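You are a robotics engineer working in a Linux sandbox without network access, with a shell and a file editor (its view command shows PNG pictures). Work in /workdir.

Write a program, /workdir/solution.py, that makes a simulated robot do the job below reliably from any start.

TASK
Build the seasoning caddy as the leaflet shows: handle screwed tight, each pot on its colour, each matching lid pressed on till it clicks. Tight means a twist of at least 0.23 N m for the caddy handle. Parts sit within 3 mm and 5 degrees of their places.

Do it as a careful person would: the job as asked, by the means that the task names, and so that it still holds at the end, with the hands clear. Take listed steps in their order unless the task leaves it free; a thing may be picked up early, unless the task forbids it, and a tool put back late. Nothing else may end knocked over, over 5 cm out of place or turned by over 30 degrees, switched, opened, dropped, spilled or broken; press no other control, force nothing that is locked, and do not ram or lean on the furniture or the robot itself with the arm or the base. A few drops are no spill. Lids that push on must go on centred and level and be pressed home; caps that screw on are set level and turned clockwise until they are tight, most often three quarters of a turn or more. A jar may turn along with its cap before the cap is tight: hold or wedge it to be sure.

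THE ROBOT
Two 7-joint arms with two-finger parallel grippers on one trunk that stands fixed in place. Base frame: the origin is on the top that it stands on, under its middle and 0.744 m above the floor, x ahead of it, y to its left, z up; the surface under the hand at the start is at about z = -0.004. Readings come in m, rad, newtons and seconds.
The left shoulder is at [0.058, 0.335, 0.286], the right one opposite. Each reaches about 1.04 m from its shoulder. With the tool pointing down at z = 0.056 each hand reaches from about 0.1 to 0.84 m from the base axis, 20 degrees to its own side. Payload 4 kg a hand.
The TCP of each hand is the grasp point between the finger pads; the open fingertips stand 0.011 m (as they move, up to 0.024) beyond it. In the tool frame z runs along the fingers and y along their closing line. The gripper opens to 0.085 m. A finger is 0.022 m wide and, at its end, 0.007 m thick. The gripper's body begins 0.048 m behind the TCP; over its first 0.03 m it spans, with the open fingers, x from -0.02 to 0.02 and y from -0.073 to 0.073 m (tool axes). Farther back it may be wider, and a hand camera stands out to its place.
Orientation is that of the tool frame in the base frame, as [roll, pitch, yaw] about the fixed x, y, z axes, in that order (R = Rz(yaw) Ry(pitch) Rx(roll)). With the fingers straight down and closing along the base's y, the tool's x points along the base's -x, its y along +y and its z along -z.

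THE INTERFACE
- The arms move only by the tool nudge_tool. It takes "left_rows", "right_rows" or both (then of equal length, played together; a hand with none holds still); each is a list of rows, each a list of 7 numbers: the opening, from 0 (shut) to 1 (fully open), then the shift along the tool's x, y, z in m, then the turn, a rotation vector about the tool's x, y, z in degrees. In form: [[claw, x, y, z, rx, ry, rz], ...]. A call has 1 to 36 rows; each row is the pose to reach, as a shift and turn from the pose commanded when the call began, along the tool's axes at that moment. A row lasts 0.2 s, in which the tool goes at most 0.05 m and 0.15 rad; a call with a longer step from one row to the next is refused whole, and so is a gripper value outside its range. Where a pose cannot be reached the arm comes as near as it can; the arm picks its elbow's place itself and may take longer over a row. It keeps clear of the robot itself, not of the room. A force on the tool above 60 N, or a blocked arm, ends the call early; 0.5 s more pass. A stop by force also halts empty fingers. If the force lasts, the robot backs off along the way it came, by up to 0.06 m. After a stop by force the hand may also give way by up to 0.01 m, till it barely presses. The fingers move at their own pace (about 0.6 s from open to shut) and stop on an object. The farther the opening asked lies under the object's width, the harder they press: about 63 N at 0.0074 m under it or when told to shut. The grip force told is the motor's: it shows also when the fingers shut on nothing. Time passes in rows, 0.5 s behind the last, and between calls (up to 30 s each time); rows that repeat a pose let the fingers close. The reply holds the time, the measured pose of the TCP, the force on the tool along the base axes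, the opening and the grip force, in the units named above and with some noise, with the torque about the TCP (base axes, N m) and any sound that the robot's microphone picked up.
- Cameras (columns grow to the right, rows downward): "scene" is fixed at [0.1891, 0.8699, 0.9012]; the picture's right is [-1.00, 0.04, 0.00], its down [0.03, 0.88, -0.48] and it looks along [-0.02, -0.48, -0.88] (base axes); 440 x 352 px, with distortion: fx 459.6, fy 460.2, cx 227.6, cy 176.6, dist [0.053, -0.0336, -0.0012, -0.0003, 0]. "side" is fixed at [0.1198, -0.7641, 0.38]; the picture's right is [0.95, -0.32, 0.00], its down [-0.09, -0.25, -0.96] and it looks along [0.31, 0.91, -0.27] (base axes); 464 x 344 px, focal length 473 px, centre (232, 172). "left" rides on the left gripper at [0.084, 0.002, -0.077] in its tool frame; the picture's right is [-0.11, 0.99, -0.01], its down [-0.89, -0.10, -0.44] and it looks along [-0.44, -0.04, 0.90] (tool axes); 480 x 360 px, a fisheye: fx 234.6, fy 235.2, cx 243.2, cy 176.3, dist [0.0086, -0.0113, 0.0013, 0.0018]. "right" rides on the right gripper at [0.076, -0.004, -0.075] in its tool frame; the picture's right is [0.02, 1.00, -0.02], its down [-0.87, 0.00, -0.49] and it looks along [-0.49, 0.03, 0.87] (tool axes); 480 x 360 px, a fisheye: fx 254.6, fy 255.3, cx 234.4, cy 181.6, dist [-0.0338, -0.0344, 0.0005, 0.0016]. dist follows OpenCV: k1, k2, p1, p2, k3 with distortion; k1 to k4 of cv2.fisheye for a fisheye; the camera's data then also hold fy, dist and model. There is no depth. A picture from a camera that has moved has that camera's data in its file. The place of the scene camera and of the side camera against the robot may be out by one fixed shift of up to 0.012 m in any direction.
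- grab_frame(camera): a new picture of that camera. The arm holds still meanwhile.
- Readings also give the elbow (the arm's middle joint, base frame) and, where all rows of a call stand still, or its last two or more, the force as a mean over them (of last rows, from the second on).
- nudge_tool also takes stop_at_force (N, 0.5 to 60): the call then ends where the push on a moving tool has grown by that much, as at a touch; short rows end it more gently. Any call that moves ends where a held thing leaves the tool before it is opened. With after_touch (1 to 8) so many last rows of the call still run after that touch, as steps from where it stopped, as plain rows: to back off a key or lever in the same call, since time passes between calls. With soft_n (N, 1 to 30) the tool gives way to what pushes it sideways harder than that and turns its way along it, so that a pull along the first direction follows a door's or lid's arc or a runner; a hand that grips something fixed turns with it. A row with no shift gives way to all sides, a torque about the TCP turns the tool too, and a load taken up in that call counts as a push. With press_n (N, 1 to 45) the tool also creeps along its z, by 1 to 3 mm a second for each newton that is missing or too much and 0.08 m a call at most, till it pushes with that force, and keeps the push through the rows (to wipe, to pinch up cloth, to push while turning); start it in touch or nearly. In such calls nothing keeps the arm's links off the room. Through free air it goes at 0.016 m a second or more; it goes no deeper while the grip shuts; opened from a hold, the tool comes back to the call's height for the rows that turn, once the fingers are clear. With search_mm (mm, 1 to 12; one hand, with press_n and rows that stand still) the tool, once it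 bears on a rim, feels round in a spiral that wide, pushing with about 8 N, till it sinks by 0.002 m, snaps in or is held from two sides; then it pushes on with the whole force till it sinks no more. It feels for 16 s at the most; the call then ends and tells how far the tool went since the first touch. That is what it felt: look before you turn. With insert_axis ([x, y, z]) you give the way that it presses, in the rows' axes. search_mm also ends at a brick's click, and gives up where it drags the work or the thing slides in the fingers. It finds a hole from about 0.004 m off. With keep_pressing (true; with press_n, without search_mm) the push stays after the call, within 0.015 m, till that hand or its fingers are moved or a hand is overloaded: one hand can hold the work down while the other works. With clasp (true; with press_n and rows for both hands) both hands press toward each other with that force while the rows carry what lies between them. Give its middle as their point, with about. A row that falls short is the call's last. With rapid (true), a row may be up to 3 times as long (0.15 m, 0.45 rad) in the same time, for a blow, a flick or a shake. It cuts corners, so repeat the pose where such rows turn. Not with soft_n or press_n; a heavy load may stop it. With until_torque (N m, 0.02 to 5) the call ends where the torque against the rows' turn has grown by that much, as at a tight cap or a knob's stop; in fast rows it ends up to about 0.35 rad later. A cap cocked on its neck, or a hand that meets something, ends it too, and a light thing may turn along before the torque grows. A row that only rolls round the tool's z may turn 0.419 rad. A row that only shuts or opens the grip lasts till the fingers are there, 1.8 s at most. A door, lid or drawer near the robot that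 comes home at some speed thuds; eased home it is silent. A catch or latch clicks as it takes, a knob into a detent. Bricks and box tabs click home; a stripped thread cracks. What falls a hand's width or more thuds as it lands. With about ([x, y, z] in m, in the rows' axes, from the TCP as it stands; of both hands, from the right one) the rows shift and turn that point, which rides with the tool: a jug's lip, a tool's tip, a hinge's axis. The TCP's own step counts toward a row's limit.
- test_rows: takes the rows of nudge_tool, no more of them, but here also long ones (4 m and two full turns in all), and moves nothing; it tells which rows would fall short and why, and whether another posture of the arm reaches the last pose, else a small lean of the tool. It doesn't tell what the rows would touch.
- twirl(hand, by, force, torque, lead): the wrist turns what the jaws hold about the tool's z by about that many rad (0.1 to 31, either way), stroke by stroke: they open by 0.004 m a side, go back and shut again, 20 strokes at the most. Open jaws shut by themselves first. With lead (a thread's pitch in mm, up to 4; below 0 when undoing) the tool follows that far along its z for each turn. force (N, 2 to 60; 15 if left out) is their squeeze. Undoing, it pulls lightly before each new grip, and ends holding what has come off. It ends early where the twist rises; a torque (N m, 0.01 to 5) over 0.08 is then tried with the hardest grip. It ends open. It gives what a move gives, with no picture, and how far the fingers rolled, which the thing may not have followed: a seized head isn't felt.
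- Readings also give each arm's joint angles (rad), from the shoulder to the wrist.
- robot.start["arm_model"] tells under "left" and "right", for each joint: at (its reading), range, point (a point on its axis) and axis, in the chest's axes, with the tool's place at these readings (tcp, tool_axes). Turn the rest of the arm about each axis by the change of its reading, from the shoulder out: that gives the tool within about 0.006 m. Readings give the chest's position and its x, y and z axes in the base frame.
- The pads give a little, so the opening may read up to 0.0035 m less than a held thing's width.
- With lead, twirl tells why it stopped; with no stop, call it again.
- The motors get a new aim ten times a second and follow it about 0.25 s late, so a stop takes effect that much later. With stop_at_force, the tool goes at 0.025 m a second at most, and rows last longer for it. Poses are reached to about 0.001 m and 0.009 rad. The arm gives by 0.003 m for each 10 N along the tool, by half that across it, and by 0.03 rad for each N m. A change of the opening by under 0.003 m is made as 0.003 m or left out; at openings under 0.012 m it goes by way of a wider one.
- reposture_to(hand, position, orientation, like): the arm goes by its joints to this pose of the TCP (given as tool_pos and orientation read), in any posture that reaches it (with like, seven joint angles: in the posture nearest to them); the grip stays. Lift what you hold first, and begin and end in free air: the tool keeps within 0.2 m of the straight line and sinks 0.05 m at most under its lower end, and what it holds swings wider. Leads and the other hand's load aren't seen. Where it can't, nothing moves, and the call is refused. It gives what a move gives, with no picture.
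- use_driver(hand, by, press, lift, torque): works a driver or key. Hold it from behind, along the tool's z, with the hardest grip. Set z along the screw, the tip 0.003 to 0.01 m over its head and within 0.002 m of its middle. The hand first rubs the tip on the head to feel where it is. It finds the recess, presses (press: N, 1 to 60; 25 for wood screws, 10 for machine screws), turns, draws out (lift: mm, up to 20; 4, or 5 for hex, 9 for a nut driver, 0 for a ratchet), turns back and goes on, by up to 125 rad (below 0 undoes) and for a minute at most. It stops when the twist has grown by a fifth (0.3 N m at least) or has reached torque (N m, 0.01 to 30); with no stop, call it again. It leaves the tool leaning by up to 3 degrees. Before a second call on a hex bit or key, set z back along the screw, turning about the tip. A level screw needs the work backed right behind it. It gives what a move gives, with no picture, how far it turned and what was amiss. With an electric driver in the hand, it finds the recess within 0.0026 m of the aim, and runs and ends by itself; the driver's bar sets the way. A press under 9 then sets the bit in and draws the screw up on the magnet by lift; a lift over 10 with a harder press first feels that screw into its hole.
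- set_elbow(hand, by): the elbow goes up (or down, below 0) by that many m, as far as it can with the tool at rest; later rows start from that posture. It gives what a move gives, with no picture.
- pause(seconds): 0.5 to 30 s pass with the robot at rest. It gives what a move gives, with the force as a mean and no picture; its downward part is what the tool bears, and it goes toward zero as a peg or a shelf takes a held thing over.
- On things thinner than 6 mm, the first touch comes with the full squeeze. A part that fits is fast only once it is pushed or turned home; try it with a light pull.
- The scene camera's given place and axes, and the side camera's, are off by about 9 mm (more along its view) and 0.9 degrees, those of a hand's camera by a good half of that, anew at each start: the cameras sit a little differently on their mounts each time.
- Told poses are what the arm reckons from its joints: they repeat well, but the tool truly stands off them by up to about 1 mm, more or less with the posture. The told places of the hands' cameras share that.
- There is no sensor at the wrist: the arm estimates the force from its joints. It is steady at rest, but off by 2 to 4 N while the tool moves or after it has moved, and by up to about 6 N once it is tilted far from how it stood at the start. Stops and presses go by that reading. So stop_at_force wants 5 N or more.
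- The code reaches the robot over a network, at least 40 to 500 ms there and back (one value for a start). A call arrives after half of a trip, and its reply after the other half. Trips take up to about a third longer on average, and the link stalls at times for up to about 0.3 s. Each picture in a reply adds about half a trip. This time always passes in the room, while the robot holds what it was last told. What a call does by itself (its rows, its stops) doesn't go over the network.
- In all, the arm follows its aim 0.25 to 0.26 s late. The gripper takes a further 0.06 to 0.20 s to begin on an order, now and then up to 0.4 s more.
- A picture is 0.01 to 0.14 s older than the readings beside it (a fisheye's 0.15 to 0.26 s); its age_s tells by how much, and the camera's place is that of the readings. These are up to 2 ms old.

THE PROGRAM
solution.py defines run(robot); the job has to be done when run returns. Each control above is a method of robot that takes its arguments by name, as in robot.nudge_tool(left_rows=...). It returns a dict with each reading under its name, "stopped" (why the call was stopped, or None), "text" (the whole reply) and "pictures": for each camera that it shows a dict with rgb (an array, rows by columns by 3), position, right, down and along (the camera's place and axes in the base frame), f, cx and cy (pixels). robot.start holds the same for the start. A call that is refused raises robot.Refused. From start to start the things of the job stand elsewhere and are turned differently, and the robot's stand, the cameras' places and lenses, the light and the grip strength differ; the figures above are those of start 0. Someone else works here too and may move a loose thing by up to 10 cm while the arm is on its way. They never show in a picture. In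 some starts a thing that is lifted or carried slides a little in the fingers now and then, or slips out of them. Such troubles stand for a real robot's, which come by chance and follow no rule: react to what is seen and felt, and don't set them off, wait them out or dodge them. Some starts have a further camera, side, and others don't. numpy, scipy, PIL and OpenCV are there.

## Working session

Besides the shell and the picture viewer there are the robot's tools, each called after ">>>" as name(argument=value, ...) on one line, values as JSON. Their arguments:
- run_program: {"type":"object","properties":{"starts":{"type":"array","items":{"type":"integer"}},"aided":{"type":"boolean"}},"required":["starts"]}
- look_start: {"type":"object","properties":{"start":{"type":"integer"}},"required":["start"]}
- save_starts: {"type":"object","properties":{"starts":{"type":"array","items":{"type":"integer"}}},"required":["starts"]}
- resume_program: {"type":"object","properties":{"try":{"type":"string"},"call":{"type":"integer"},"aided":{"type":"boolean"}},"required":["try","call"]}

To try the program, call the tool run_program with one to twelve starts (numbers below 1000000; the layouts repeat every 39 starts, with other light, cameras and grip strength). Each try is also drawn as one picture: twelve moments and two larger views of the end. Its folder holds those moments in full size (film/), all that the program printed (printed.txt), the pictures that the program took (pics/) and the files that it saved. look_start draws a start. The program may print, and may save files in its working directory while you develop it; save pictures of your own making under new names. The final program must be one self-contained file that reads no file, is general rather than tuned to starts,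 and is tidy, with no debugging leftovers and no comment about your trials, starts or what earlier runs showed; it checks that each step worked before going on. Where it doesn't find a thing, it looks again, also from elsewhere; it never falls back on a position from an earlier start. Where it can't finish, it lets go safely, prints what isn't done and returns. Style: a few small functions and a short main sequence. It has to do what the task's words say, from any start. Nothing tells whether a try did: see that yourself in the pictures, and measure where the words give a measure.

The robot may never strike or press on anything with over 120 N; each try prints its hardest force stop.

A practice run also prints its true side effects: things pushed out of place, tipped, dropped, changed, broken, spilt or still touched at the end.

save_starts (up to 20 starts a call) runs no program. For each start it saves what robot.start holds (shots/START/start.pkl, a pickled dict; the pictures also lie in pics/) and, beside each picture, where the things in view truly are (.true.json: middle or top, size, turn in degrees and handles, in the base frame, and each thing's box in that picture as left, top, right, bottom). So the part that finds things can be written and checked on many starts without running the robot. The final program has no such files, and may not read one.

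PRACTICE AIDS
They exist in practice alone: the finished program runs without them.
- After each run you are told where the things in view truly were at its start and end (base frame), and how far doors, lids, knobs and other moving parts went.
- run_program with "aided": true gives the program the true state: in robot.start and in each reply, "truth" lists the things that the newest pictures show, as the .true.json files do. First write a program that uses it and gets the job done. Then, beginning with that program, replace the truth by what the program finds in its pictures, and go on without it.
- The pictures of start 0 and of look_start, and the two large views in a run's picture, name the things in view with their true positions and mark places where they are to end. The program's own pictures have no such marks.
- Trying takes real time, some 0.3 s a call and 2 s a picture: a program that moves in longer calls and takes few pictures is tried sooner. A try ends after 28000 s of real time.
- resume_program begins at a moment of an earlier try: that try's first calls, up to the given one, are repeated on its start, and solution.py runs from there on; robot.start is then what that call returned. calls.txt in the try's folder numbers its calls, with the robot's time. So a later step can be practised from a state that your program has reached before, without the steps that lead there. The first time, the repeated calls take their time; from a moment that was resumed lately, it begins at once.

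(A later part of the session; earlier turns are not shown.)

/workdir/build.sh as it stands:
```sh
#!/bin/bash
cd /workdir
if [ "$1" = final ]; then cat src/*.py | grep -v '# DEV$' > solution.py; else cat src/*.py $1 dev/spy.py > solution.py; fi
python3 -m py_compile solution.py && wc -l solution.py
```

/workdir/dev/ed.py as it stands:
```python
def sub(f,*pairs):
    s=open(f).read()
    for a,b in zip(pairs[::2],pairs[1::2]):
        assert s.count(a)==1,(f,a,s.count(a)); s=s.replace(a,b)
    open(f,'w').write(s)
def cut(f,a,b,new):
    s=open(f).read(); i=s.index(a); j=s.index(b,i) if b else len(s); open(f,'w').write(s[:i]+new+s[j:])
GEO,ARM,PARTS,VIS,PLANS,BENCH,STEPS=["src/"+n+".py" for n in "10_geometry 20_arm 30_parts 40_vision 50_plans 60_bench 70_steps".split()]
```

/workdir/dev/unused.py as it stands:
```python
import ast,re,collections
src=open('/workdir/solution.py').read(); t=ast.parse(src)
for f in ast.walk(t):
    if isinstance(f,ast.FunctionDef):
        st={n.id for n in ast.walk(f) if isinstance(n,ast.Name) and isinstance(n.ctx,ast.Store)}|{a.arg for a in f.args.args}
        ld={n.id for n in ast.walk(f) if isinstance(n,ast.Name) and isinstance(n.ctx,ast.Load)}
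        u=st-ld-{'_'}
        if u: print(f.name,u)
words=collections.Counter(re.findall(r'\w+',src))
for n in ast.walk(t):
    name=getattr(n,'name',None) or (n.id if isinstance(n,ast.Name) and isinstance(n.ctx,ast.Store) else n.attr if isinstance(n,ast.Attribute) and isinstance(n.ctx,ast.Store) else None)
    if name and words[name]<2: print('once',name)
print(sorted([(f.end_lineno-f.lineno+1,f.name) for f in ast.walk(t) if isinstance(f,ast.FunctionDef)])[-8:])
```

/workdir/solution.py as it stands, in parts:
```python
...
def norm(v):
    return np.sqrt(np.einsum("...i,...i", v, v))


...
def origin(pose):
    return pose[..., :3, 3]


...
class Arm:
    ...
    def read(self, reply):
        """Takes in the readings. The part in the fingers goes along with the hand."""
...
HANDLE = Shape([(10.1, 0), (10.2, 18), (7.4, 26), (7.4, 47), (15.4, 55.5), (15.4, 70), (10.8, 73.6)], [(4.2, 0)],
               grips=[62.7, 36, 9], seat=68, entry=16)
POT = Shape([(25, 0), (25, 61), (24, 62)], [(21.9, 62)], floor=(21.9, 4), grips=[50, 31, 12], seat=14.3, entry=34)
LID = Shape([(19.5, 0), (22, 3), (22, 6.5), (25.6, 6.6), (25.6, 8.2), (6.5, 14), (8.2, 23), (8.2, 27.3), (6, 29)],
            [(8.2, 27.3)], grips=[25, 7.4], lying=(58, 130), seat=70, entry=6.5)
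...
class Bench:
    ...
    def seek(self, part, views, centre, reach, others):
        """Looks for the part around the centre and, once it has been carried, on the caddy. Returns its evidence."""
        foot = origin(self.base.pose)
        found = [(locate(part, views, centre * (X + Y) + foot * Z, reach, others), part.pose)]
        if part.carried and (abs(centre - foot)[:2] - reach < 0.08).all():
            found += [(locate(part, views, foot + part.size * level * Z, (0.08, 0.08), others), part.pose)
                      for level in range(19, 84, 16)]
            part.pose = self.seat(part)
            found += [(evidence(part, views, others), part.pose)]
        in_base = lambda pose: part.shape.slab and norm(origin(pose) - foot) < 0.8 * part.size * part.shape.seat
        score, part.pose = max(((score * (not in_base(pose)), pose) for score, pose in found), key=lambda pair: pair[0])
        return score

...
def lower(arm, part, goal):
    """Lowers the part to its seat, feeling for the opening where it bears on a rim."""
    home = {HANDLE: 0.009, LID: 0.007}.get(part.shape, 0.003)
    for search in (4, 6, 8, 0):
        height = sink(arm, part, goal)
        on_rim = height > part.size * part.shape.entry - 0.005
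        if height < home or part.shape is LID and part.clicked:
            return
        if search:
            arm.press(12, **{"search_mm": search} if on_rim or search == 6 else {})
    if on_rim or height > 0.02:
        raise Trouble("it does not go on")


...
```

```bash
cd /workdir; for d in runs/031_start*; do awk -v d=${d#runs/} '/^\* approach/{n=$3} /^LOWER/&&(n=="plate"||n=="spacer"){gsub(/LOWER|\[|\]/,""); s[n]=s[n]" "$3} END{ print d,"spacer",s["spacer"],"| plate",s["plate"]}' $d/dbg.txt; done; sed -n '/approach spacer/,/does not go on/p' runs/031_start109/dbg.txt | grep -E '^\*|LOWER|press_n|^The' | sed -E 's/ q\[[^]]*\]//; s/.insert_axis[^]]*\]//' | cut -c1-330 | head -44
```

```text
031_start109 spacer  61.6 47.2 48.7 47.2 47.1 47.3 47.1 47.1 47. 47. 47.1 47. 47. 46.9 47.3 46.7 47. 47. 47. 47.1 47.1 47. 0.2 | plate  1.6
031_start138 spacer  -0.2 | plate  1.2
031_start150 spacer  1.1 | plate  20.9 20.9 20.7 1.2
031_start151 spacer  56.7 56.7 56.5 5. 4.8 4.4 4.3 | plate  1.4
031_start159 spacer  -0.7 | plate  20.8 21.2 21.2 21. 21.1 1.5
031_start92 spacer  48.3 48.1 48.1 48.2 48.2 0.5 | plate  1.2
* approach spacer pic27 [ 0.2251 -0.0341  0.0015] tilt93.6  0.57
* in hand spacer pic28 [0.3202 0.1239 0.2352] tilt19.8  0.82 foot moved [-5.   0.1  3.5] [-0. -6.  0.]
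* caddy base pic28 [0.3205 0.1285 0.0425] tilt0.0  0.97
* in hand spacer pic29 [0.3204 0.1286 0.1098] tilt0.2  0.85 foot moved [ 0.1 -0.1 -0. ] [ 0.  0. -0.]
* caddy base pic29 [0.3206 0.129  0.0425] tilt0.0  0.89
LOWER [-0.3 -0.2 61.6]
   #143 nudge l 10 t378 p[0.3205, 0.1135, 0.0981] F[2.9, 0.1, 2.7] T[-0.21, 0.54, 0.25] w0.0185 g30.8 {'press_n': 12, , 'search_mm': 4} ['the left tool went since the first touch: [0.0019, 0.0048, -0.0148]', 'stopped in row 10 (left hand): it sank and bears again, or is held from two sides; the commanded pose is now the measured
LOWER [ 1.4  4.5 47.2]
LOWER [ 1.8  4.8 48.7]
LOWER [ 1.4  4.7 47.2]
LOWER [ 1.2  4.8 47.1]
LOWER [ 1.   4.6 47.3]
LOWER [ 0.8  4.4 47.1]
LOWER [ 1.8  4.1 47.1]
   #159 nudge l 10 t418 p[0.3229, 0.109, 0.0978] F[8.8, 6.1, 7.3] T[0.2, 0.49, 0.03] w0.0185 g30.5 {'press_n': 12, , 'search_mm': 6} ['the left tool went since the first touch: [0.0018, -0.0042, -0.0001]']
LOWER [ 0.9 -1.5 47. ]
LOWER [ 0.9 -1.6 47. ]
LOWER [ 0.6 -1.8 47.1]
LOWER [ 0.7 -1.2 47. ]
LOWER [ 0.3 -1.4 47. ]
LOWER [ 0.2 -1.2 46.9]
LOWER [ 1.2 -2.  47.3]
   #175 nudge l 10 t442 p[0.3208, 0.1063, 0.0978] F[-0.5, -0.1, 11.4] T[0.12, 0.28, -0.05] w0.0185 g30.5 {'press_n': 12, } 
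LOWER [ 1.4 -2.5 46.7]
LOWER [ 2.7 -2.4 47. ]
LOWER [ 1.2 -2.4 47. ]
LOWER [ 1.1 -2.1 47. ]
LOWER [ 1.1 -2.5 47.1]
LOWER [ 0.9 -2.6 47.1]
LOWER [ 1.8 -2.5 47. ]
The spacer: it does not go on.
* approach spacer pic32 [ 0.2968 -0.0107  0.0148] tilt0.0  0.96
* in hand spacer pic33 [0.32   0.1288 0.2402] tilt0.3  0.62 foot moved [0.3 0.  0. ] [-0. -0. -0.]
* caddy base pic33 [0.3222 0.122  0.0425] tilt0.0  0.96
* in hand spacer pic34 [0.322  0.1222 0.1102] tilt0.3  0.63 foot moved [ 0.   0.1 -0.1] [-0.1 -0.  -0. ]
* caddy base pic34 [0.3224 0.1226 0.0425] tilt0.0  0.97
LOWER [0.2 0.3 0.2]
* caddy base pic36 [0.3225 0.1225 0.0424] tilt0.0  0.97
* SEAT spacer pic36 [0.3223 0.1225 0.032 ] tilt0.1  0.55 [-0.1  0.1  0. ]
* refind plate pic38 [ 0.4217 -0.1141  0.0135] tilt0.0  0.93
* caddy base pic40 [0.3224 0.1225 0.0423] tilt0.0  0.9
* approach plate pic41 [ 0.4216 -0.1141  0.0137] tilt0.0  0.87
The plate: (put aside for practice).
* refind plate pic43 [ 0.4033 -0.0863  0.0131] tilt0.0  0.94
```

```bash
cd /workdir && for s in 150 159 92 151; do echo == $s; awk '/^\* approach/{n=$3} /^LOWER/&&(n=="plate"||n=="spacer"){printf "%s %s; ",n,substr($0,7)} /^\* SEAT (spacer|plate)/{print $0}' runs/031_start$s/dbg.txt; done; grep -A7 -m1 'LOWER \[ 1.4  4.5' runs/031_start109/dbg.txt | sed -E 's/ q\[[^]]*\]//' | cut -c1-140; sed -n '/approach spacer/,/SEAT spacer/p' runs/031_start151/dbg.txt | grep -B1 -A2 LOWER | sed -E 's/ q\[[^]]*\]//; s/.insert_axis[^]]*\]//' | cut -c1-150
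```

```text
== 150
spacer [ 0.  -0.1  1.1]; * SEAT spacer pic63 [ 0.2464 -0.2126  0.0421] tilt0.1  0.62 [ 0.3 -1.1 -0.2]
plate [-0.2 -0.1 20.9]; plate [ 1.3  0.5 20.9]; plate [-0.6 -0.3 20.7]; plate [0.  0.7 1.2]; * SEAT plate pic84 [ 0.2458 -0.2098  0.0687] tilt0.6  0.88 [-0.5 -0.   1.1]
== 159
spacer [ 0.3 -0.  -0.7]; * SEAT spacer pic31 [0.3449 0.3232 0.039 ] tilt0.4  0.66 [ 0.3 -0.1 -0.5]
plate [ 0.2 -0.2 20.8]; plate [ 1.   0.2 21.2]; plate [-0.9 -0.2 21.2]; plate [ 0.2  1.  21. ]; plate [-0.7 -0.5 21.1]; plate [0.3 0.7 1.5]; * SEAT plate pic52 [0.3443 0.3248 0.0662] tilt0.9  0.84 [0.  0.4 1.5]
== 92
spacer [-0.1 -0.1 48.3]; spacer [ 1.3 -0.2 48.1]; spacer [-1.2 -0.4 48.1]; spacer [ 1.   0.9 48.2]; spacer [-1.2 -0.3 48.2]; spacer [0.3 0.4 0.5]; * SEAT spacer pic31 [0.2965 0.3306 0.0363] tilt0.3  0.63 [ 0.5 -0.  -0.2]
plate [ 0.4 -0.2  1.2]; * SEAT plate pic81 [0.2959 0.331  0.0623] tilt0.9  0.82 [0.4 0.6 2.1]
== 151
spacer [ 0.3 -0.2 56.7]; spacer [ 0.4 -0.2 56.7]; spacer [-0.4  0.  56.5]; spacer [-0.4  1.   5. ]; spacer [-0.1  0.9  4.8]; spacer [-6.5  5.8  4.4]; spacer [-6.5  6.8  4.3]; * SEAT spacer pic31 [0.2381 0.0529 0.0395] tilt0.7  0.58 [ 0.1  0.2 -0.1]
plate [0.  0.2 1.4]; * SEAT plate pic54 [0.2388 0.0544 0.0661] tilt0.5  0.82 [0.8 0.5 1. ]
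LOWER [ 1.4  4.5 47.2]
   #145 nudge l 2 t381 p[0.3214, 0.1135, 0.1008] F[2.3, -1.1, -0.5] T[0.04, 0.48, 0.03] w0.0185 g31.0  
   #146 nudge l 28 t383 p[0.321, 0.1137, 0.098] F[2.2, -0.6, 3.6] T[-0.31, 0.49, 0.11] w0.0185 g30.7 {'stop_at_force': 8} ["stopped in row 4
   #147 nudge l 1 t384 p[0.3209, 0.1138, 0.0996] F[2.0, -0.2, 1.8] T[-0.22, 0.4, 0.0] w0.0185 g30.7  
LOWER [ 1.8  4.8 48.7]
   #148 nudge l 2 t385 p[0.3201, 0.1134, 0.1023] F[1.8, -0.7, 0.0] T[0.02, 0.44, -0.13] w0.0185 g30.2  
   #149 nudge l 29 t387 p[0.3205, 0.1137, 0.0981] F[1.7, -1.9, 2.0] T[0.05, 0.37, 0.12] w0.0185 g30.9 {'stop_at_force': 8} ["stopped in row 
LOWER [ 1.4  4.7 47.2]
   #148 nudge l 33 t343 p[0.2394, 0.0422, 0.1197] F[0.3, 0.4, -0.4] T[-0.17, 0.17, 0.02] w0.02 g49.8 {'stop_at_force': 8} ["stopped in row 17 (left ha
LOWER [ 0.3 -0.2 56.7]
   #149 nudge l 2 t344 p[0.2395, 0.0423, 0.1223] F[-2.3, -2.0, -1.0] T[0.19, -0.22, -0.13] w0.02 g49.7  
   #150 nudge l 33 t346 p[0.2395, 0.0422, 0.1197] F[-2.2, -0.6, -0.2] T[-0.07, -0.21, 0.03] w0.02 g49.3 {'stop_at_force': 8} ["stopped in row 4 (left 
LOWER [ 0.4 -0.2 56.7]
   #151 nudge l 2 t347 p[0.2385, 0.0427, 0.1228] F[-0.8, 1.3, -1.3] T[-0.27, -0.04, -0.12] w0.02 g49.5  
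   #152 nudge l 33 t348 p[0.2387, 0.0424, 0.1195] F[0.2, 0.2, -0.9] T[-0.21, 0.22, -0.06] w0.02 g50.1 {'stop_at_force': 8} ["stopped in row 4 (left ha
LOWER [-0.4  0.  56.5]
   #153 nudge l 2 t349 p[0.2395, 0.0433, 0.1228] F[-0.8, -0.8, -1.1] T[0.02, 0.01, -0.15] w0.02 g49.2  
   #154 nudge l 33 t356 p[0.2387, 0.0434, 0.068] F[-0.3, -0.8, 0.1] T[0.08, 0.19, 0.28] w0.02 g49.3 {'stop_at_force': 8} ["stopped in row 31 (left han
LOWER [-0.4  1.   5. ]
   #155 nudge l 10 t359 p[0.2391, 0.0433, 0.0678] F[-1.5, 0.3, 12.4] T[0.24, 0.07, 0.25] w0.02 g49.6 {'press_n': 12, } 
   #156 nudge l 1 t360 p[0.239, 0.0433, 0.0678] F[-1.1, -1.1, -0.6] T[0.16, 0.02, 0.18] w0.02 g49.4  
   #157 nudge l 6 t361 p[0.239, 0.0433, 0.0678] F[-0.6, -0.9, -0.1] T[0.1, 0.06, 0.17] w0.02 g49.8 {'stop_at_force': 8} ["stopped in row 3 (left hand)
LOWER [-0.1  0.9  4.8]
   #158 nudge l 10 t379 p[0.2329, 0.0451, 0.0674] F[-1.2, -4.5, 5.7] T[0.17, -0.18, -0.02] w0.02 g50.1 {'press_n': 12, , 'search_mm': 6} ['the left to
   #159 nudge l 1 t380 p[0.2325, 0.0475, 0.0672] F[-1.3, -3.1, 1.1] T[0.04, -0.13, -0.11] w0.02 g49.8  
   #160 nudge l 6 t381 p[0.2324, 0.0483, 0.0674] F[-2.4, -1.7, -0.1] T[0.04, -0.31, -0.1] w0.02 g50.4 {'stop_at_force': 8} ["stopped in row 3 (left ha
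LOWER [-6.5  5.8  4.4]
   #161 nudge l 10 t384 p[0.2326, 0.0482, 0.0674] F[-3.8, -1.4, 12.0] T[0.22, -0.22, -0.08] w0.02 g50.0 {'press_n': 12, } 
   #162 nudge l 1 t384 p[0.2326, 0.049, 0.0674] F[-0.6, -2.2, -1.2] T[-0.04, -0.06, 0.03] w0.02 g49.8  
   #163 nudge l 6 t386 p[0.2326, 0.0491, 0.0673] F[-0.6, -1.2, 0.2] T[0.02, -0.02, 0.07] w0.02 g50.0 {'stop_at_force': 8} ["stopped in row 3 (left han
LOWER [-6.5  6.8  4.3]
   #164 nudge l 1 t387 p[0.2326, 0.0492, 0.0673] F[-0.6, -0.8, -0.3] T[0.04, -0.02, 0.06] w0.032 g0.0  
   #165 nudge l 4 t388 p[0.2326, 0.0496, 0.0978] F[-1.1, 0.6, -1.3] T[-0.1, 0.11, -0.2] w0.032 g0.0  
```

```bash
cd /workdir && python3 - <<'E'
exec(open('dev/ed.py').read())
sub(STEPS,"{HANDLE: 0.009, LID: 0.007}.get(part.shape, 0.003)\n    for search","{HANDLE: 0.009, LID: 0.007, POT: 0.003}.get(part.shape, 0.008)\n    for search")
sub(BENCH,"""        in_base = lambda pose: part.shape.slab and norm(origin(pose) - foot) < 0.8 * part.size * part.shape.seat
        score, part.pose = max(((score * (not in_base(pose)), pose) for score, pose in found), key=lambda pair: pair[0])
""","""        if part is self.plate:  # the base has nearly the same outline
            found = [(score * (norm(origin(pose) - foot) > 0.035), pose) for score, pose in found]
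        score, part.pose = max(found, key=lambda pair: pair[0])
""")
E
./build.sh final && python3 dev/unused.py && awk 'length>120' solution.py | wc -l && python3 t29.py | tail -2 && md5sum solution.py && cp -r src dev/src_032
```

```text
1475 solution.py
once numpy
[(19, 'match'), (19, 'strain'), (19, 'transfer'), (20, 'outline'), (21, 'pick'), (22, 'track_caddy'), (29, 'fit'), (33, 'locate')]
0
0.8346898874266727 20.118427991867065
[374.75 590.42  53.15] 27.946898042419225 0.0
213d64ac3f9144b58d49ad57e1b382d8  solution.py
```

>>> run_program(starts=[166,167,168,169,170,171,172,173,174,175])

```text
start 166: the program ran to its end; ended at 1739 s after 852 calls; force stops 0; side effects: none; picture: runs/032_start166/film.png
truly, at the start (base frame, m): caddy base middle [0.298, 0.287, 0.049], turned -98.0 degrees; wooden spacer middle [0.242, 0.051, 0.02], turned -23.0 degrees; four hole plate middle [0.357, 0.039, 0.019], turned -7.0 degrees; green seasoning pot middle [0.427, 0.389, 0.038], turned -74.0 degrees; white seasoning pot middle [0.242, 0.658, 0.028], turned -21.0 degrees; yellow seasoning pot middle [0.446, 0.476, 0.038], turned -30.0 degrees; red seasoning pot middle [0.164, 0.417, 0.028], turned 28.0 degrees; caddy handle middle [0.171, 0.107, 0.014], turned 144.0 degrees; green pot lid middle [0.139, -0.012, 0.011], turned -130.0 degrees; white pot lid middle [0.154, 0.337, 0.011], turned -9.0 degrees; yellow pot lid middle [0.408, 0.59, 0.021], turned 146.0 degrees; red pot lid middle [0.441, 0.22, 0.021], turned 49.0 degrees; caddy leaflet middle [0.559, -0.144, 0.12], turned -89.0 degrees; bamboo board middle [0.319, 0.279, 0.001], turned -91.0 degrees; yellow t-shirt middle [0.301, 0.848, 0.027], its own corners (two of the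 hem, then the upper outer ends) [[0.304, 0.769, -0.003], [0.297, 0.841, -0.003], [0.401, 0.895, -0.003], [0.223, 0.795, -0.003]], the middle of its top edge [0.326, 0.931, 0.001], 21% lying open
truly, at the end (base frame, m): caddy base middle [0.296, 0.286, 0.049], turned -106.0 degrees; wooden spacer middle [0.296, 0.287, 0.038], turned -129.0 degrees; four hole plate middle [0.296, 0.286, 0.064], turned -16.0 degrees; green seasoning pot middle [0.27, 0.332, 0.053], turned -28.0 degrees; white seasoning pot middle [0.25, 0.262, 0.053], turned -93.0 degrees; yellow seasoning pot middle [0.321, 0.241, 0.053], turned -104.0 degrees; red seasoning pot middle [0.343, 0.311, 0.053], turned 57.0 degrees; caddy handle middle [0.296, 0.286, 0.114], turned 17.0 degrees; green pot lid middle [0.27, 0.332, 0.093], turned 147.0 degrees; white pot lid middle [0.25, 0.262, 0.093], turned -172.0 degrees; yellow pot lid middle [0.321, 0.241, 0.093], turned 114.0 degrees; red pot lid middle [0.343, 0.311, 0.093], turned 94.0 degrees; bamboo board middle [0.321, 0.279, 0.001], turned -91.0 degrees; tea towel middle [0.27, -0.302, 0.016], its own corners [[0.306, -0.22, 0.006], [0.378, -0.349, 0.003], [0.247, -0.329, 0.044], [0.212, -0.196, -0.004]], 27% lying open
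The caddy is built.

start 167: the program ran to its end; ended at 2119 s after 880 calls; force stops 0; side effects: none; picture: runs/032_start167/film.png
truly, at the start (base frame, m): caddy base middle [0.341, -0.227, 0.05], turned -80.0 degrees; wooden spacer middle [0.276, -0.346, 0.019], turned -59.0 degrees; four hole plate middle [0.442, -0.479, 0.017], turned -179.0 degrees; green seasoning pot middle [0.492, -0.314, 0.038], turned 33.0 degrees; white seasoning pot middle [0.295, 0.079, 0.038], turned -56.0 degrees; yellow seasoning pot middle [0.45, -0.031, 0.038], turned 13.0 degrees; red seasoning pot middle [0.177, -0.033, 0.027], turned -125.0 degrees; caddy handle middle [0.198, -0.132, 0.009], turned 156.0 degrees; green pot lid middle [0.303, -0.432, 0.02], turned -3.0 degrees; white pot lid middle [0.403, -0.356, 0.02], turned 88.0 degrees; yellow pot lid middle [0.209, 0.124, 0.009], turned -157.0 degrees; red pot lid middle [0.329, -0.612, 0.009], turned 23.0 degrees; caddy leaflet middle [0.683, -0.667, 0.132], turned -87.0 degrees; tea towel middle [0.384, -0.813, 0.014], its own corners [[0.411, -0.727, 0.004], [0.496, -0.849, 0.001], [0.364, -0.842, 0.042], [0.315, -0.713, -0.005]], 27% lying open; bamboo board middle [0.374, -0.229, -0.001], turned -85.0 degrees
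truly, at the end (base frame, m): caddy base middle [0.343, -0.227, 0.05], turned -78.0 degrees; wooden spacer middle [0.344, -0.228, 0.038], turned -139.0 degrees; four hole plate middle [0.343, -0.228, 0.064], turned 101.0 degrees; green seasoning pot middle [0.299, -0.198, 0.053], turned -79.0 degrees; white seasoning pot middle [0.314, -0.273, 0.053], turned -79.0 degrees; yellow seasoning pot middle [0.389, -0.257, 0.053], turned 150.0 degrees; red seasoning pot middle [0.373, -0.183, 0.053], turned -152.0 degrees; caddy handle middle [0.343, -0.227, 0.117], turned 81.0 degrees; green pot lid middle [0.299, -0.198, 0.095], turned 48.0 degrees; white pot lid middle [0.314, -0.273, 0.095], turned 61.0 degrees; yellow pot lid middle [0.389, -0.257, 0.095], turned 49.0 degrees; red pot lid middle [0.373, -0.183, 0.095], turned 4.0 degrees; bamboo board middle [0.376, -0.229, -0.001], turned -85.0 degrees; yellow t-shirt middle [0.3, 0.335, 0.026], its own corners (two of the hem, then the upper outer ends) [[0.311, 0.256, -0.005], [0.296, 0.327, -0.005], [0.394, 0.391, -0.005], [0.227, 0.274, -0.005]], the middle of its top edge [0.315, 0.42, -0.001], 21% lying open
The green lid: the fingers missed it.
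The caddy is built.

start 168: the program ran to its end; ended at 1875 s after 900 calls; force stops 0; side effects: none; picture: runs/032_start168/film.png
truly, at the start (base frame, m): caddy base middle [0.318, 0.211, 0.052], turned -99.0 degrees; wooden spacer middle [0.17, 0.266, 0.012], turned 54.0 degrees; four hole plate middle [0.382, 0.027, 0.022], turned 1.0 degrees; yellow seasoning pot middle [0.46, 0.369, 0.041], turned 13.0 degrees; white seasoning pot middle [0.374, 0.448, 0.041], turned 156.0 degrees; red seasoning pot middle [0.177, 0.386, 0.03], turned 28.0 degrees; green seasoning pot middle [0.403, 0.536, 0.041], turned -8.0 degrees; caddy handle middle [0.13, 0.057, 0.013], turned -17.0 degrees; yellow pot lid middle [0.312, 0.579, 0.014], turned 174.0 degrees; white pot lid middle [0.303, 0.44, 0.024], turned 161.0 degrees; red pot lid middle [0.181, -0.082, 0.014], turned 72.0 degrees; green pot lid middle [0.483, 0.166, 0.02], turned 56.0 degrees; yellow t-shirt middle [0.315, 0.784, 0.031], its own corners (two of the hem, then the upper outer ends) [[0.319, 0.705, 0.0], [0.311, 0.777, 0.0], [0.413, 0.833, 0.0], [0.237, 0.73, 0.0]], the middle of its top edge [0.338, 0.868, 0.004], 21% lying open; bamboo board middle [0.339, 0.208, 0.004], turned -89.0 degrees
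truly, at the end (base frame, m): caddy base middle [0.306, 0.211, 0.052], turned -102.0 degrees; wooden spacer middle [0.306, 0.212, 0.041], turned 93.0 degrees; four hole plate middle [0.306, 0.212, 0.066], turned 77.0 degrees; yellow seasoning pot middle [0.278, 0.255, 0.055], turned -166.0 degrees; white seasoning pot middle [0.262, 0.183, 0.055], turned 73.0 degrees; red seasoning pot middle [0.334, 0.167, 0.055], turned -52.0 degrees; green seasoning pot middle [0.35, 0.238, 0.055], turned 108.0 degrees; caddy handle middle [0.306, 0.211, 0.116], turned -4.0 degrees; yellow pot lid middle [0.278, 0.255, 0.095], turned -7.0 degrees; white pot lid middle [0.262, 0.183, 0.095], turned -86.0 degrees; red pot lid middle [0.334, 0.167, 0.095], turned -98.0 degrees; green pot lid middle [0.35, 0.238, 0.095], turned -127.0 degrees; bamboo board middle [0.34, 0.207, 0.004], turned -89.0 degrees; tea towel middle [0.297, -0.366, 0.019], its own corners [[0.332, -0.284, 0.01], [0.406, -0.412, 0.006], [0.275, -0.393, 0.047], [0.238, -0.26, 0.0]], 27% lying open
The caddy is built.

start 169: the program ran to its end; ended at 1983 s after 905 calls; force stops 0; side effects: none; picture: runs/032_start169/film.png
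truly, at the start (base frame, m): caddy base middle [0.362, 0.098, 0.044], turned -105.0 degrees; wooden spacer middle [0.353, 0.245, 0.014], turned -142.0 degrees; four hole plate middle [0.378, -0.166, 0.013], turned 10.0 degrees; yellow seasoning pot middle [0.308, 0.43, 0.033], turned 137.0 degrees; white seasoning pot middle [0.465, 0.479, 0.022], turned -111.0 degrees; red seasoning pot middle [0.242, 0.343, 0.022], turned 64.0 degrees; green seasoning pot middle [0.469, 0.388, 0.033], turned -135.0 degrees; caddy handle middle [0.227, 0.072, 0.009], turned -82.0 degrees; yellow pot lid middle [0.533, 0.29, 0.012], turned 73.0 degrees; white pot lid middle [0.219, 0.139, 0.005], turned -7.0 degrees; red pot lid middle [0.243, -0.231, 0.013], turned 152.0 degrees; green pot lid middle [0.522, 0.176, 0.012], turned -162.0 degrees; bamboo board middle [0.376, 0.109, -0.004], turned -95.0 degrees; yellow t-shirt middle [0.399, 0.678, 0.022], its own corners (two of the hem, then the upper outer ends) [[0.396, 0.599, -0.008], [0.394, 0.671, -0.008], [0.501, 0.718, -0.009], [0.317, 0.63, -0.009]], the middle of its top edge [0.429, 0.759, -0.005], 21% lying open
truly, at the end (base frame, m): caddy base middle [0.362, 0.099, 0.044], turned -102.0 degrees; wooden spacer middle [0.362, 0.099, 0.033], turned -139.0 degrees; four hole plate middle [0.362, 0.099, 0.059], turned 168.0 degrees; yellow seasoning pot middle [0.334, 0.143, 0.047], turned -67.0 degrees; white seasoning pot middle [0.319, 0.071, 0.047], turned 163.0 degrees; red seasoning pot middle [0.392, 0.055, 0.047], turned -31.0 degrees; green seasoning pot middle [0.406, 0.127, 0.047], turned -124.0 degrees; caddy handle middle [0.362, 0.099, 0.109], turned 114.0 degrees; yellow pot lid middle [0.334,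 0.143, 0.088], turned -70.0 degrees; white pot lid middle [0.319, 0.071, 0.088], turned 179.0 degrees; red pot lid middle [0.392, 0.055, 0.088], turned -20.0 degrees; green pot lid middle [0.406, 0.127, 0.088], turned 9.0 degrees; bamboo board middle [0.377, 0.108, -0.004], turned -95.0 degrees; caddy leaflet middle [0.595, -0.344, 0.125], turned -94.0 degrees
The yellow pot: it has been moved.
The caddy is built.

start 170: the program ran to its end; ended at 1810 s after 820 calls; force stops 0; side effects: none; picture: runs/032_start170/film.png
truly, at the start (base frame, m): caddy base middle [0.297, 0.329, 0.047], turned -78.0 degrees; wooden spacer middle [0.185, 0.239, 0.008], turned -104.0 degrees; four hole plate middle [0.36, 0.019, 0.018], turned -36.0 degrees; red seasoning pot middle [0.18, 0.488, 0.025], turned -48.0 degrees; white seasoning pot middle [0.303, 0.599, 0.036], turned 160.0 degrees; green seasoning pot middle [0.275, 0.686, 0.025], turned -132.0 degrees; yellow seasoning pot middle [0.175, 0.659, 0.025], turned -26.0 degrees; caddy handle middle [0.321, 0.209, 0.02], turned 20.0 degrees; red pot lid middle [0.209, -0.037, 0.01], turned 10.0 degrees; white pot lid middle [0.312, 0.456, 0.02], turned -83.0 degrees; green pot lid middle [0.454, 0.43, 0.02], turned 18.0 degrees; yellow pot lid middle [0.43, 0.498, 0.02], turned 3.0 degrees; caddy leaflet middle [0.618, -0.136, 0.133], turned -87.0 degrees; bamboo board middle [0.346, 0.318, 0.001], turned -88.0 degrees; tea towel middle [0.33, -0.265, 0.016], its own corners [[0.361, -0.181, 0.007], [0.44, -0.307, 0.003], [0.308, -0.293, 0.044], [0.266, -0.162, -0.003]], 27% lying open
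truly, at the end (base frame, m): caddy base middle [0.296, 0.327, 0.047], turned -77.0 degrees; wooden spacer middle [0.296, 0.326, 0.036], turned -136.0 degrees; four hole plate middle [0.296, 0.326, 0.06], turned 13.0 degrees; red seasoning pot middle [0.255, 0.352, 0.049], turned 179.0 degrees; white seasoning pot middle [0.27, 0.285, 0.049], turned 143.0 degrees; green seasoning pot middle [0.337, 0.302, 0.049], turned 117.0 degrees; yellow seasoning pot middle [0.323, 0.368, 0.05], turned -124.0 degrees; caddy handle middle [0.296, 0.327, 0.106], turned 36.0 degrees; red pot lid middle [0.255, 0.352, 0.087], turned 49.0 degrees; white pot lid middle [0.27, 0.285, 0.087], turned 29.0 degrees; green pot lid middle [0.337, 0.302, 0.087], turned 16.0 degrees; yellow pot lid middle [0.323, 0.368, 0.087], turned -57.0 degrees; bamboo board middle [0.348, 0.318, 0.001], turned -88.0 degrees; tea towel middle [0.33, -0.265, 0.016], its own corners [[0.361, -0.181, 0.007], [0.44, -0.307, 0.003], [0.308, -0.293, 0.044], [0.266, -0.162, -0.003]], 27% lying open
The caddy is built.

start 171: the program ran to its end; ended at 3154 s after 1347 calls; force stops 0; side effects: none; picture: runs/032_start171/film.png
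truly, at the start (base frame, m): caddy base middle [0.298, -0.167, 0.041], turned -101.0 degrees; wooden spacer middle [0.234, -0.061, 0.014], turned 99.0 degrees; four hole plate middle [0.38, -0.475, 0.013], turned 10.0 degrees; red seasoning pot middle [0.228, 0.083, 0.031], turned 31.0 degrees; white seasoning pot middle [0.258, 0.194, 0.02], turned -113.0 degrees; green seasoning pot middle [0.465, 0.061, 0.031], turned 28.0 degrees; yellow seasoning pot middle [0.414, -0.04, 0.031], turned -18.0 degrees; caddy handle middle [0.202, -0.375, 0.01], turned 166.0 degrees; red pot lid middle [0.426, -0.358, 0.015], turned -124.0 degrees; white pot lid middle [0.157, -0.12, 0.005], turned -31.0 degrees; green pot lid middle [0.238, -0.538, 0.005], turned 130.0 degrees; yellow pot lid middle [0.344, 0.147, 0.015], turned -80.0 degrees; bamboo board middle [0.335, -0.175, -0.003], turned -92.0 degrees; caddy leaflet middle [0.595, -0.615, 0.131], turned -93.0 degrees
truly, at the end (base frame, m): caddy base middle [0.266, -0.142, 0.041], turned -77.0 degrees; wooden spacer middle [0.266, -0.142, 0.031], turned 81.0 degrees; four hole plate middle [0.266, -0.141, 0.054], turned 102.0 degrees; red seasoning pot middle [0.226, -0.117, 0.044], turned 138.0 degrees; white seasoning pot middle [0.242, -0.182, 0.044], turned 179.0 degrees; green seasoning pot middle [0.306, -0.168, 0.044], turned -162.0 degrees; yellow seasoning pot middle [0.291, -0.102, 0.044], turned 115.0 degrees; caddy handle middle [0.266, -0.142, 0.099], turned -116.0 degrees; red pot lid middle [0.226, -0.117, 0.08], turned -95.0 degrees; white pot lid middle [0.242, -0.182, 0.08], turned -8.0 degrees; green pot lid middle [0.306, -0.168, 0.08], turned 159.0 degrees; yellow pot lid middle [0.291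, -0.102, 0.08], turned -85.0 degrees; bamboo board middle [0.337, -0.179, -0.003], turned -92.0 degrees; tea towel middle [0.28, -0.756, 0.012], its own corners [[0.317, -0.674, 0.002], [0.387, -0.805, -0.001], [0.256, -0.783, 0.04], [0.222, -0.649, -0.008]], 27% lying open
The handle's twist could not be felt: it may not be tight.
The green pot: it does not go on.
The green lid: it is not in its place.
The caddy is built.

start 172: the program ran to its end; ended at 1939 s after 869 calls; force stops 0; side effects: none; picture: runs/032_start172/film.png
truly, at the start (base frame, m): caddy base middle [0.27, 0.091, 0.048], turned -94.0 degrees; wooden spacer middle [0.216, -0.069, 0.02], turned 40.0 degrees; four hole plate middle [0.315, -0.162, 0.019], turned -175.0 degrees; red seasoning pot middle [0.157, 0.307, 0.026], turned 55.0 degrees; white seasoning pot middle [0.302, 0.481, 0.026], turned -68.0 degrees; yellow seasoning pot middle [0.302, 0.376, 0.037], turned -88.0 degrees; green seasoning pot middle [0.413, 0.285, 0.037], turned -173.0 degrees; caddy handle middle [0.139, -0.117, 0.015], turned 146.0 degrees; red pot lid middle [0.185, -0.253, 0.013], turned 137.0 degrees; white pot lid middle [0.152, -0.025, 0.018], turned -99.0 degrees; yellow pot lid middle [0.406, 0.36, 0.022], turned -42.0 degrees; green pot lid middle [0.436, 0.025, 0.017], turned -38.0 degrees; bamboo board middle [0.3, 0.108, 0.003], turned -94.0 degrees; yellow t-shirt middle [0.306, 0.646, 0.029], its own corners (two of the hem, then the upper outer ends) [[0.306, 0.567, -0.001], [0.302, 0.64, -0.001], [0.407, 0.69, -0.002], [0.226, 0.596, -0.002]], the middle of its top edge [0.333, 0.729, 0.002], 21% lying open
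truly, at the end (base frame, m): caddy base middle [0.273, 0.091, 0.048], turned -88.0 degrees; wooden spacer middle [0.272, 0.091, 0.037], turned -66.0 degrees; four hole plate middle [0.272, 0.091, 0.061], turned 2.0 degrees; red seasoning pot middle [0.237, 0.123, 0.05], turned -95.0 degrees; white seasoning pot middle [0.24, 0.056, 0.05], turned 71.0 degrees; yellow seasoning pot middle [0.307, 0.058, 0.05], turned -153.0 degrees; green seasoning pot middle [0.305, 0.125, 0.05], turned -19.0 degrees; caddy handle middle [0.273, 0.091, 0.107], turned 20.0 degrees; red pot lid middle [0.237, 0.123, 0.088], turned -88.0 degrees; white pot lid middle [0.24, 0.056, 0.088], turned 120.0 degrees; yellow pot lid middle [0.307, 0.058, 0.088], turned 150.0 degrees; green pot lid middle [0.305, 0.125, 0.088], turned -169.0 degrees; bamboo board middle [0.301, 0.109, 0.003], turned -95.0 degrees; tea towel middle [0.235, -0.502, 0.018], its own corners [[0.274, -0.421, 0.008], [0.341, -0.553, 0.005], [0.211, -0.528, 0.046], [0.181, -0.393, -0.002]], 27% lying open
The caddy is built.

start 173: the program ran to its end; ended at 1846 s after 835 calls; force stops 0; side effects: none; picture: runs/032_start173/film.png
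truly, at the start (base frame, m): caddy base middle [0.347, -0.18, 0.047], turned -95.0 degrees; wooden spacer middle [0.205, -0.269, 0.008], turned 96.0 degrees; four hole plate middle [0.412, -0.482, 0.018], turned -111.0 degrees; red seasoning pot middle [0.245, 0.062, 0.036], turned 122.0 degrees; white seasoning pot middle [0.39, 0.114, 0.036], turned -2.0 degrees; yellow seasoning pot middle [0.371, 0.203, 0.026], turned 141.0 degrees; green seasoning pot middle [0.274, 0.213, 0.026], turned 115.0 degrees; caddy handle middle [0.25, -0.329, 0.019], turned 72.0 degrees; red pot lid middle [0.244, -0.527, 0.01], turned -90.0 degrees; white pot lid middle [0.239, -0.051, 0.02], turned 154.0 degrees; yellow pot lid middle [0.19, 0.168, 0.01], turned -112.0 degrees; green pot lid middle [0.44, -0.018, 0.02], turned 176.0 degrees; bamboo board middle [0.356, -0.169, 0.001], turned -86.0 degrees; yellow t-shirt middle [0.29, 0.396, 0.028], its own corners (two of the hem, then the upper outer ends) [[0.3, 0.317, -0.003], [0.286, 0.388, -0.003], [0.385, 0.451, -0.003], [0.217, 0.336, -0.003]], the middle of its top edge [0.307, 0.481, 0.001], 21% lying open; caddy leaflet middle [0.652, -0.556, 0.126], turned -82.0 degrees
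truly, at the end (base frame, m): caddy base middle [0.347, -0.18, 0.047], turned -97.0 degrees; wooden spacer middle [0.348, -0.18, 0.036], turned 74.0 degrees; four hole plate middle [0.348, -0.18, 0.06], turned 173.0 degrees; red seasoning pot middle [0.318, -0.142, 0.05], turned 143.0 degrees; white seasoning pot middle [0.309, -0.211, 0.05], turned -16.0 degrees; yellow seasoning pot middle [0.378, -0.219, 0.05], turned 32.0 degrees; green seasoning pot middle [0.385, -0.151, 0.05], turned 55.0 degrees; caddy handle middle [0.347, -0.18, 0.107], turned 36.0 degrees; red pot lid middle [0.318, -0.142, 0.088], turned -7.0 degrees; white pot lid middle [0.309, -0.211, 0.088], turned -132.0 degrees; yellow pot lid middle [0.378, -0.219, 0.088], turned -32.0 degrees; green pot lid middle [0.385, -0.151, 0.088], turned 113.0 degrees; bamboo board middle [0.358, -0.168, 0.001], turned -86.0 degrees; yellow t-shirt middle [0.29, 0.396, 0.028], its own corners (two of the hem, then the upper outer ends) [[0.3, 0.317, -0.003], [0.286, 0.388, -0.003], [0.385, 0.451, -0.003], [0.217, 0.336, -0.003]], the middle of its top edge [0.307, 0.481, 0.001], 21% lying open; caddy leaflet middle [0.652, -0.556, 0.126], turned -82.0 degrees
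The caddy is built.

start 174: the program ran to its end; ended at 1644 s after 844 calls; force stops 0; side effects: none; picture: runs/032_start174/film.png
truly, at the start (base frame, m): caddy base middle [0.328, 0.319, 0.054], turned -107.0 degrees; wooden spacer middle [0.264, 0.136, 0.024], turned -111.0 degrees; four hole plate middle [0.401, 0.028, 0.023], turned 82.0 degrees; red seasoning pot middle [0.21, 0.429, 0.031], turned -161.0 degrees; white seasoning pot middle [0.508, 0.471, 0.042], turned 24.0 degrees; green seasoning pot middle [0.497, 0.246, 0.042], turned -67.0 degrees; yellow seasoning pot middle [0.312, 0.583, 0.042], turned -77.0 degrees; caddy handle middle [0.232, 0.173, 0.019], turned 150.0 degrees; red pot lid middle [0.229, -0.056, 0.02], turned -86.0 degrees; white pot lid middle [0.381, 0.164, 0.026], turned 79.0 degrees; green pot lid middle [0.307, 0.483, 0.026], turned 144.0 degrees; yellow pot lid middle [0.314, 0.667, 0.015], turned -90.0 degrees; bamboo board middle [0.372, 0.289, 0.005], turned -96.0 degrees; caddy leaflet middle [0.599, -0.162, 0.139], turned -97.0 degrees
truly, at the end (base frame, m): caddy base middle [0.325, 0.318, 0.054], turned -105.0 degrees; wooden spacer middle [0.325, 0.318, 0.042], turned -74.0 degrees; four hole plate middle [0.325, 0.318, 0.068], turned 165.0 degrees; red seasoning pot middle [0.299, 0.362, 0.057], turned -98.0 degrees; white seasoning pot middle [0.279, 0.291, 0.057], turned -38.0 degrees; green seasoning pot middle [0.352, 0.272, 0.057], turned 159.0 degrees; yellow seasoning pot middle [0.37, 0.344, 0.057], turned -79.0 degrees; caddy handle middle [0.325, 0.318, 0.118], turned 67.0 degrees; red pot lid middle [0.299, 0.362, 0.097], turned -112.0 degrees; white pot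 lid middle [0.279, 0.291, 0.097], turned 165.0 degrees; green pot lid middle [0.352, 0.272, 0.097], turned 132.0 degrees; yellow pot lid middle [0.37, 0.344, 0.097], turned 5.0 degrees; bamboo board middle [0.373, 0.289, 0.005], turned -96.0 degrees
The caddy is built.

start 175: the program ran to its end; ended at 1804 s after 889 calls; force stops 0; side effects: none; picture: runs/032_start175/film.png
truly, at the start (base frame, m): caddy base middle [0.285, 0.327, 0.048], turned -75.0 degrees; wooden spacer middle [0.262, 0.103, 0.02], turned 134.0 degrees; four hole plate middle [0.377, 0.08, 0.019], turned 97.0 degrees; yellow seasoning pot middle [0.479, 0.417, 0.027], turned -34.0 degrees; white seasoning pot middle [0.37, 0.63, 0.037], turned -30.0 degrees; red seasoning pot middle [0.269, 0.505, 0.037], turned -103.0 degrees; green seasoning pot middle [0.353, 0.5, 0.037], turned -133.0 degrees; caddy handle middle [0.182, 0.186, 0.015], turned 101.0 degrees; yellow pot lid middle [0.208, 0.698, 0.011], turned -111.0 degrees; white pot lid middle [0.196, 0.441, 0.021], turned 147.0 degrees; red pot lid middle [0.196, -0.046, 0.011], turned 64.0 degrees; green pot lid middle [0.347, 0.189, 0.021], turned -100.0 degrees; caddy leaflet middle [0.607, -0.08, 0.135], turned -87.0 degrees; bamboo board middle [0.321, 0.313, 0.002], turned -87.0 degrees
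truly, at the end (base frame, m): caddy base middle [0.287, 0.326, 0.048], turned -76.0 degrees; wooden spacer middle [0.288, 0.326, 0.037], turned -144.0 degrees; four hole plate middle [0.287, 0.326, 0.061], turned -167.0 degrees; yellow seasoning pot middle [0.246, 0.351, 0.051], turned -9.0 degrees; white seasoning pot middle [0.261, 0.282, 0.051], turned -85.0 degrees; red seasoning pot middle [0.33, 0.3, 0.051], turned 84.0 degrees; green seasoning pot middle [0.313, 0.368, 0.051], turned 138.0 degrees; caddy handle middle [0.287, 0.326, 0.109], turned -5.0 degrees; yellow pot lid middle [0.246, 0.351, 0.089], turned 147.0 degrees; white pot lid middle [0.261, 0.282, 0.089], turned 13.0 degrees; red pot lid middle [0.33, 0.3, 0.089], turned 120.0 degrees; green pot lid middle [0.313, 0.368, 0.089], turned 53.0 degrees; bamboo board middle [0.323, 0.313, 0.002], turned -87.0 degrees
The caddy is built.
```

```bash
cd /workdir; grep grab runs/032_start171/calls.txt | awk '$1>200 && $1<900{printf "%s(%s) ",$1,$2}'; echo; ls runs/032_start171/pics/*.png | sed 's/.*\///; s/.png//' | sort -n | awk -F_ '$1>240 && $1<960' | tr '\n' ' '; cp solution.py dev/final_032.py; ./build.sh
```

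```text
206(485.5) 216(504.3) 220(513.8) 231(534.3) 236(540.9) 241(562.5) 246(571.9) 252(603.1) 265(629.3) 269(642.3) 279(659.7) 284(667.0) 289(677.6) 294(685.7) 300(701.3) 311(721.3) 315(730.1) 326(748.7) 331(756.8) 342(780.6) 348(789.0) 393(919.5) 398(925.8) 443(1057.6) 448(1063.8) 500(1175.0) 505(1181.7) 560(1292.9) 565(1299.4) 620(1407.4) 625(1413.8) 680(1524.6) 685(1531.2) 691(1545.0) 696(1552.5) 701(1563.1) 708(1585.6) 714(1611.2) 724(1631.4) 728(1641.2) 761(1777.2) 767(1789.5) 774(1816.9) 783(1835.5) 788(1847.8) 806(1914.1) 811(1921.8) 821(1947.1) 826(1954.1) 831(1965.6) 836(1972.7) 841(1991.7) 851(2019.1) 855(2028.8) 868(2069.1) 875(2091.3) 880(2100.1) 885(2107.1) 892(2128.3) 898(2143.0) 
244_right 255_right 259_right 271_right 276_right 282_right 287_right 294_right 308_right 312_right 323_right 328_right 333_right 338_right 345_right 356_right 361_right 372_right 377_right 389_left 395_left 443_left 448_left 496_left 501_left 555_left 560_left 616_left 621_left 678_left 683_left 740_left 745_left 751_left 756_left 761_left 768_left 775_left 785_left 789_left 823_right 829_right 837_right 846_right 851_right 870_right 875_right 885_left 890_left 895_left 900_left 905_left 916_left 920_left 933_left 940_left 945_left 950_left 958_left 1618 solution.py
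```

>>> run_program(starts=[171], aided=true)

```text
start 171: the program ran to its end; ended at 4386 s after 1819 calls; force stops 0; side effects: none; picture: runs/033_start171/film.png
truly, at the start (base frame, m): caddy base middle [0.298, -0.167, 0.041], turned -101.0 degrees; wooden spacer middle [0.234, -0.061, 0.014], turned 99.0 degrees; four hole plate middle [0.38, -0.475, 0.013], turned 10.0 degrees; red seasoning pot middle [0.228, 0.083, 0.031], turned 31.0 degrees; white seasoning pot middle [0.258, 0.194, 0.02], turned -113.0 degrees; green seasoning pot middle [0.465, 0.061, 0.031], turned 28.0 degrees; yellow seasoning pot middle [0.414, -0.04, 0.031], turned -18.0 degrees; caddy handle middle [0.202, -0.375, 0.01], turned 166.0 degrees; red pot lid middle [0.426, -0.358, 0.015], turned -124.0 degrees; white pot lid middle [0.157, -0.12, 0.005], turned -31.0 degrees; green pot lid middle [0.238, -0.538, 0.005], turned 130.0 degrees; yellow pot lid middle [0.344, 0.147, 0.015], turned -80.0 degrees; bamboo board middle [0.335, -0.175, -0.003], turned -92.0 degrees; caddy leaflet middle [0.595, -0.615, 0.131], turned -93.0 degrees
truly, at the end (base frame, m): caddy base middle [0.294, -0.143, 0.041], turned -99.0 degrees; wooden spacer middle [0.295, -0.143, 0.031], turned -79.0 degrees; four hole plate middle [0.295, -0.143, 0.054], turned 169.0 degrees; red seasoning pot middle [0.267, -0.104, 0.044], turned 61.0 degrees; white seasoning pot middle [0.256, -0.17, 0.044], turned 2.0 degrees; green seasoning pot middle [0.321, -0.181, 0.044], turned -104.0 degrees; yellow seasoning pot middle [0.333, -0.117, 0.044], turned 132.0 degrees; caddy handle middle [0.294, -0.143, 0.099], turned -150.0 degrees; red pot lid middle [0.267,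 -0.104, 0.08], turned 137.0 degrees; white pot lid middle [0.256, -0.17, 0.08], turned -18.0 degrees; green pot lid middle [0.321, -0.181, 0.08], turned 132.0 degrees; yellow pot lid middle [0.333, -0.117, 0.08], turned -125.0 degrees; bamboo board middle [0.337, -0.18, -0.003], turned -92.0 degrees; tea towel middle [0.28, -0.756, 0.012], its own corners [[0.317, -0.674, 0.002], [0.387, -0.805, -0.001], [0.256, -0.783, 0.04], [0.222, -0.649, -0.008]], 27% lying open
The handle's twist could not be felt: it may not be tight.
The green pot: it does not go on.
The green pot: the fingers missed it.
The green pot: it does not go on.
The green pot: it does not go on.
The green pot: it does not go on.
The green pot: it does not go on.
The green pot: it is not in its place.
The caddy is built.
real 5703 cpu 259 MB 323
```

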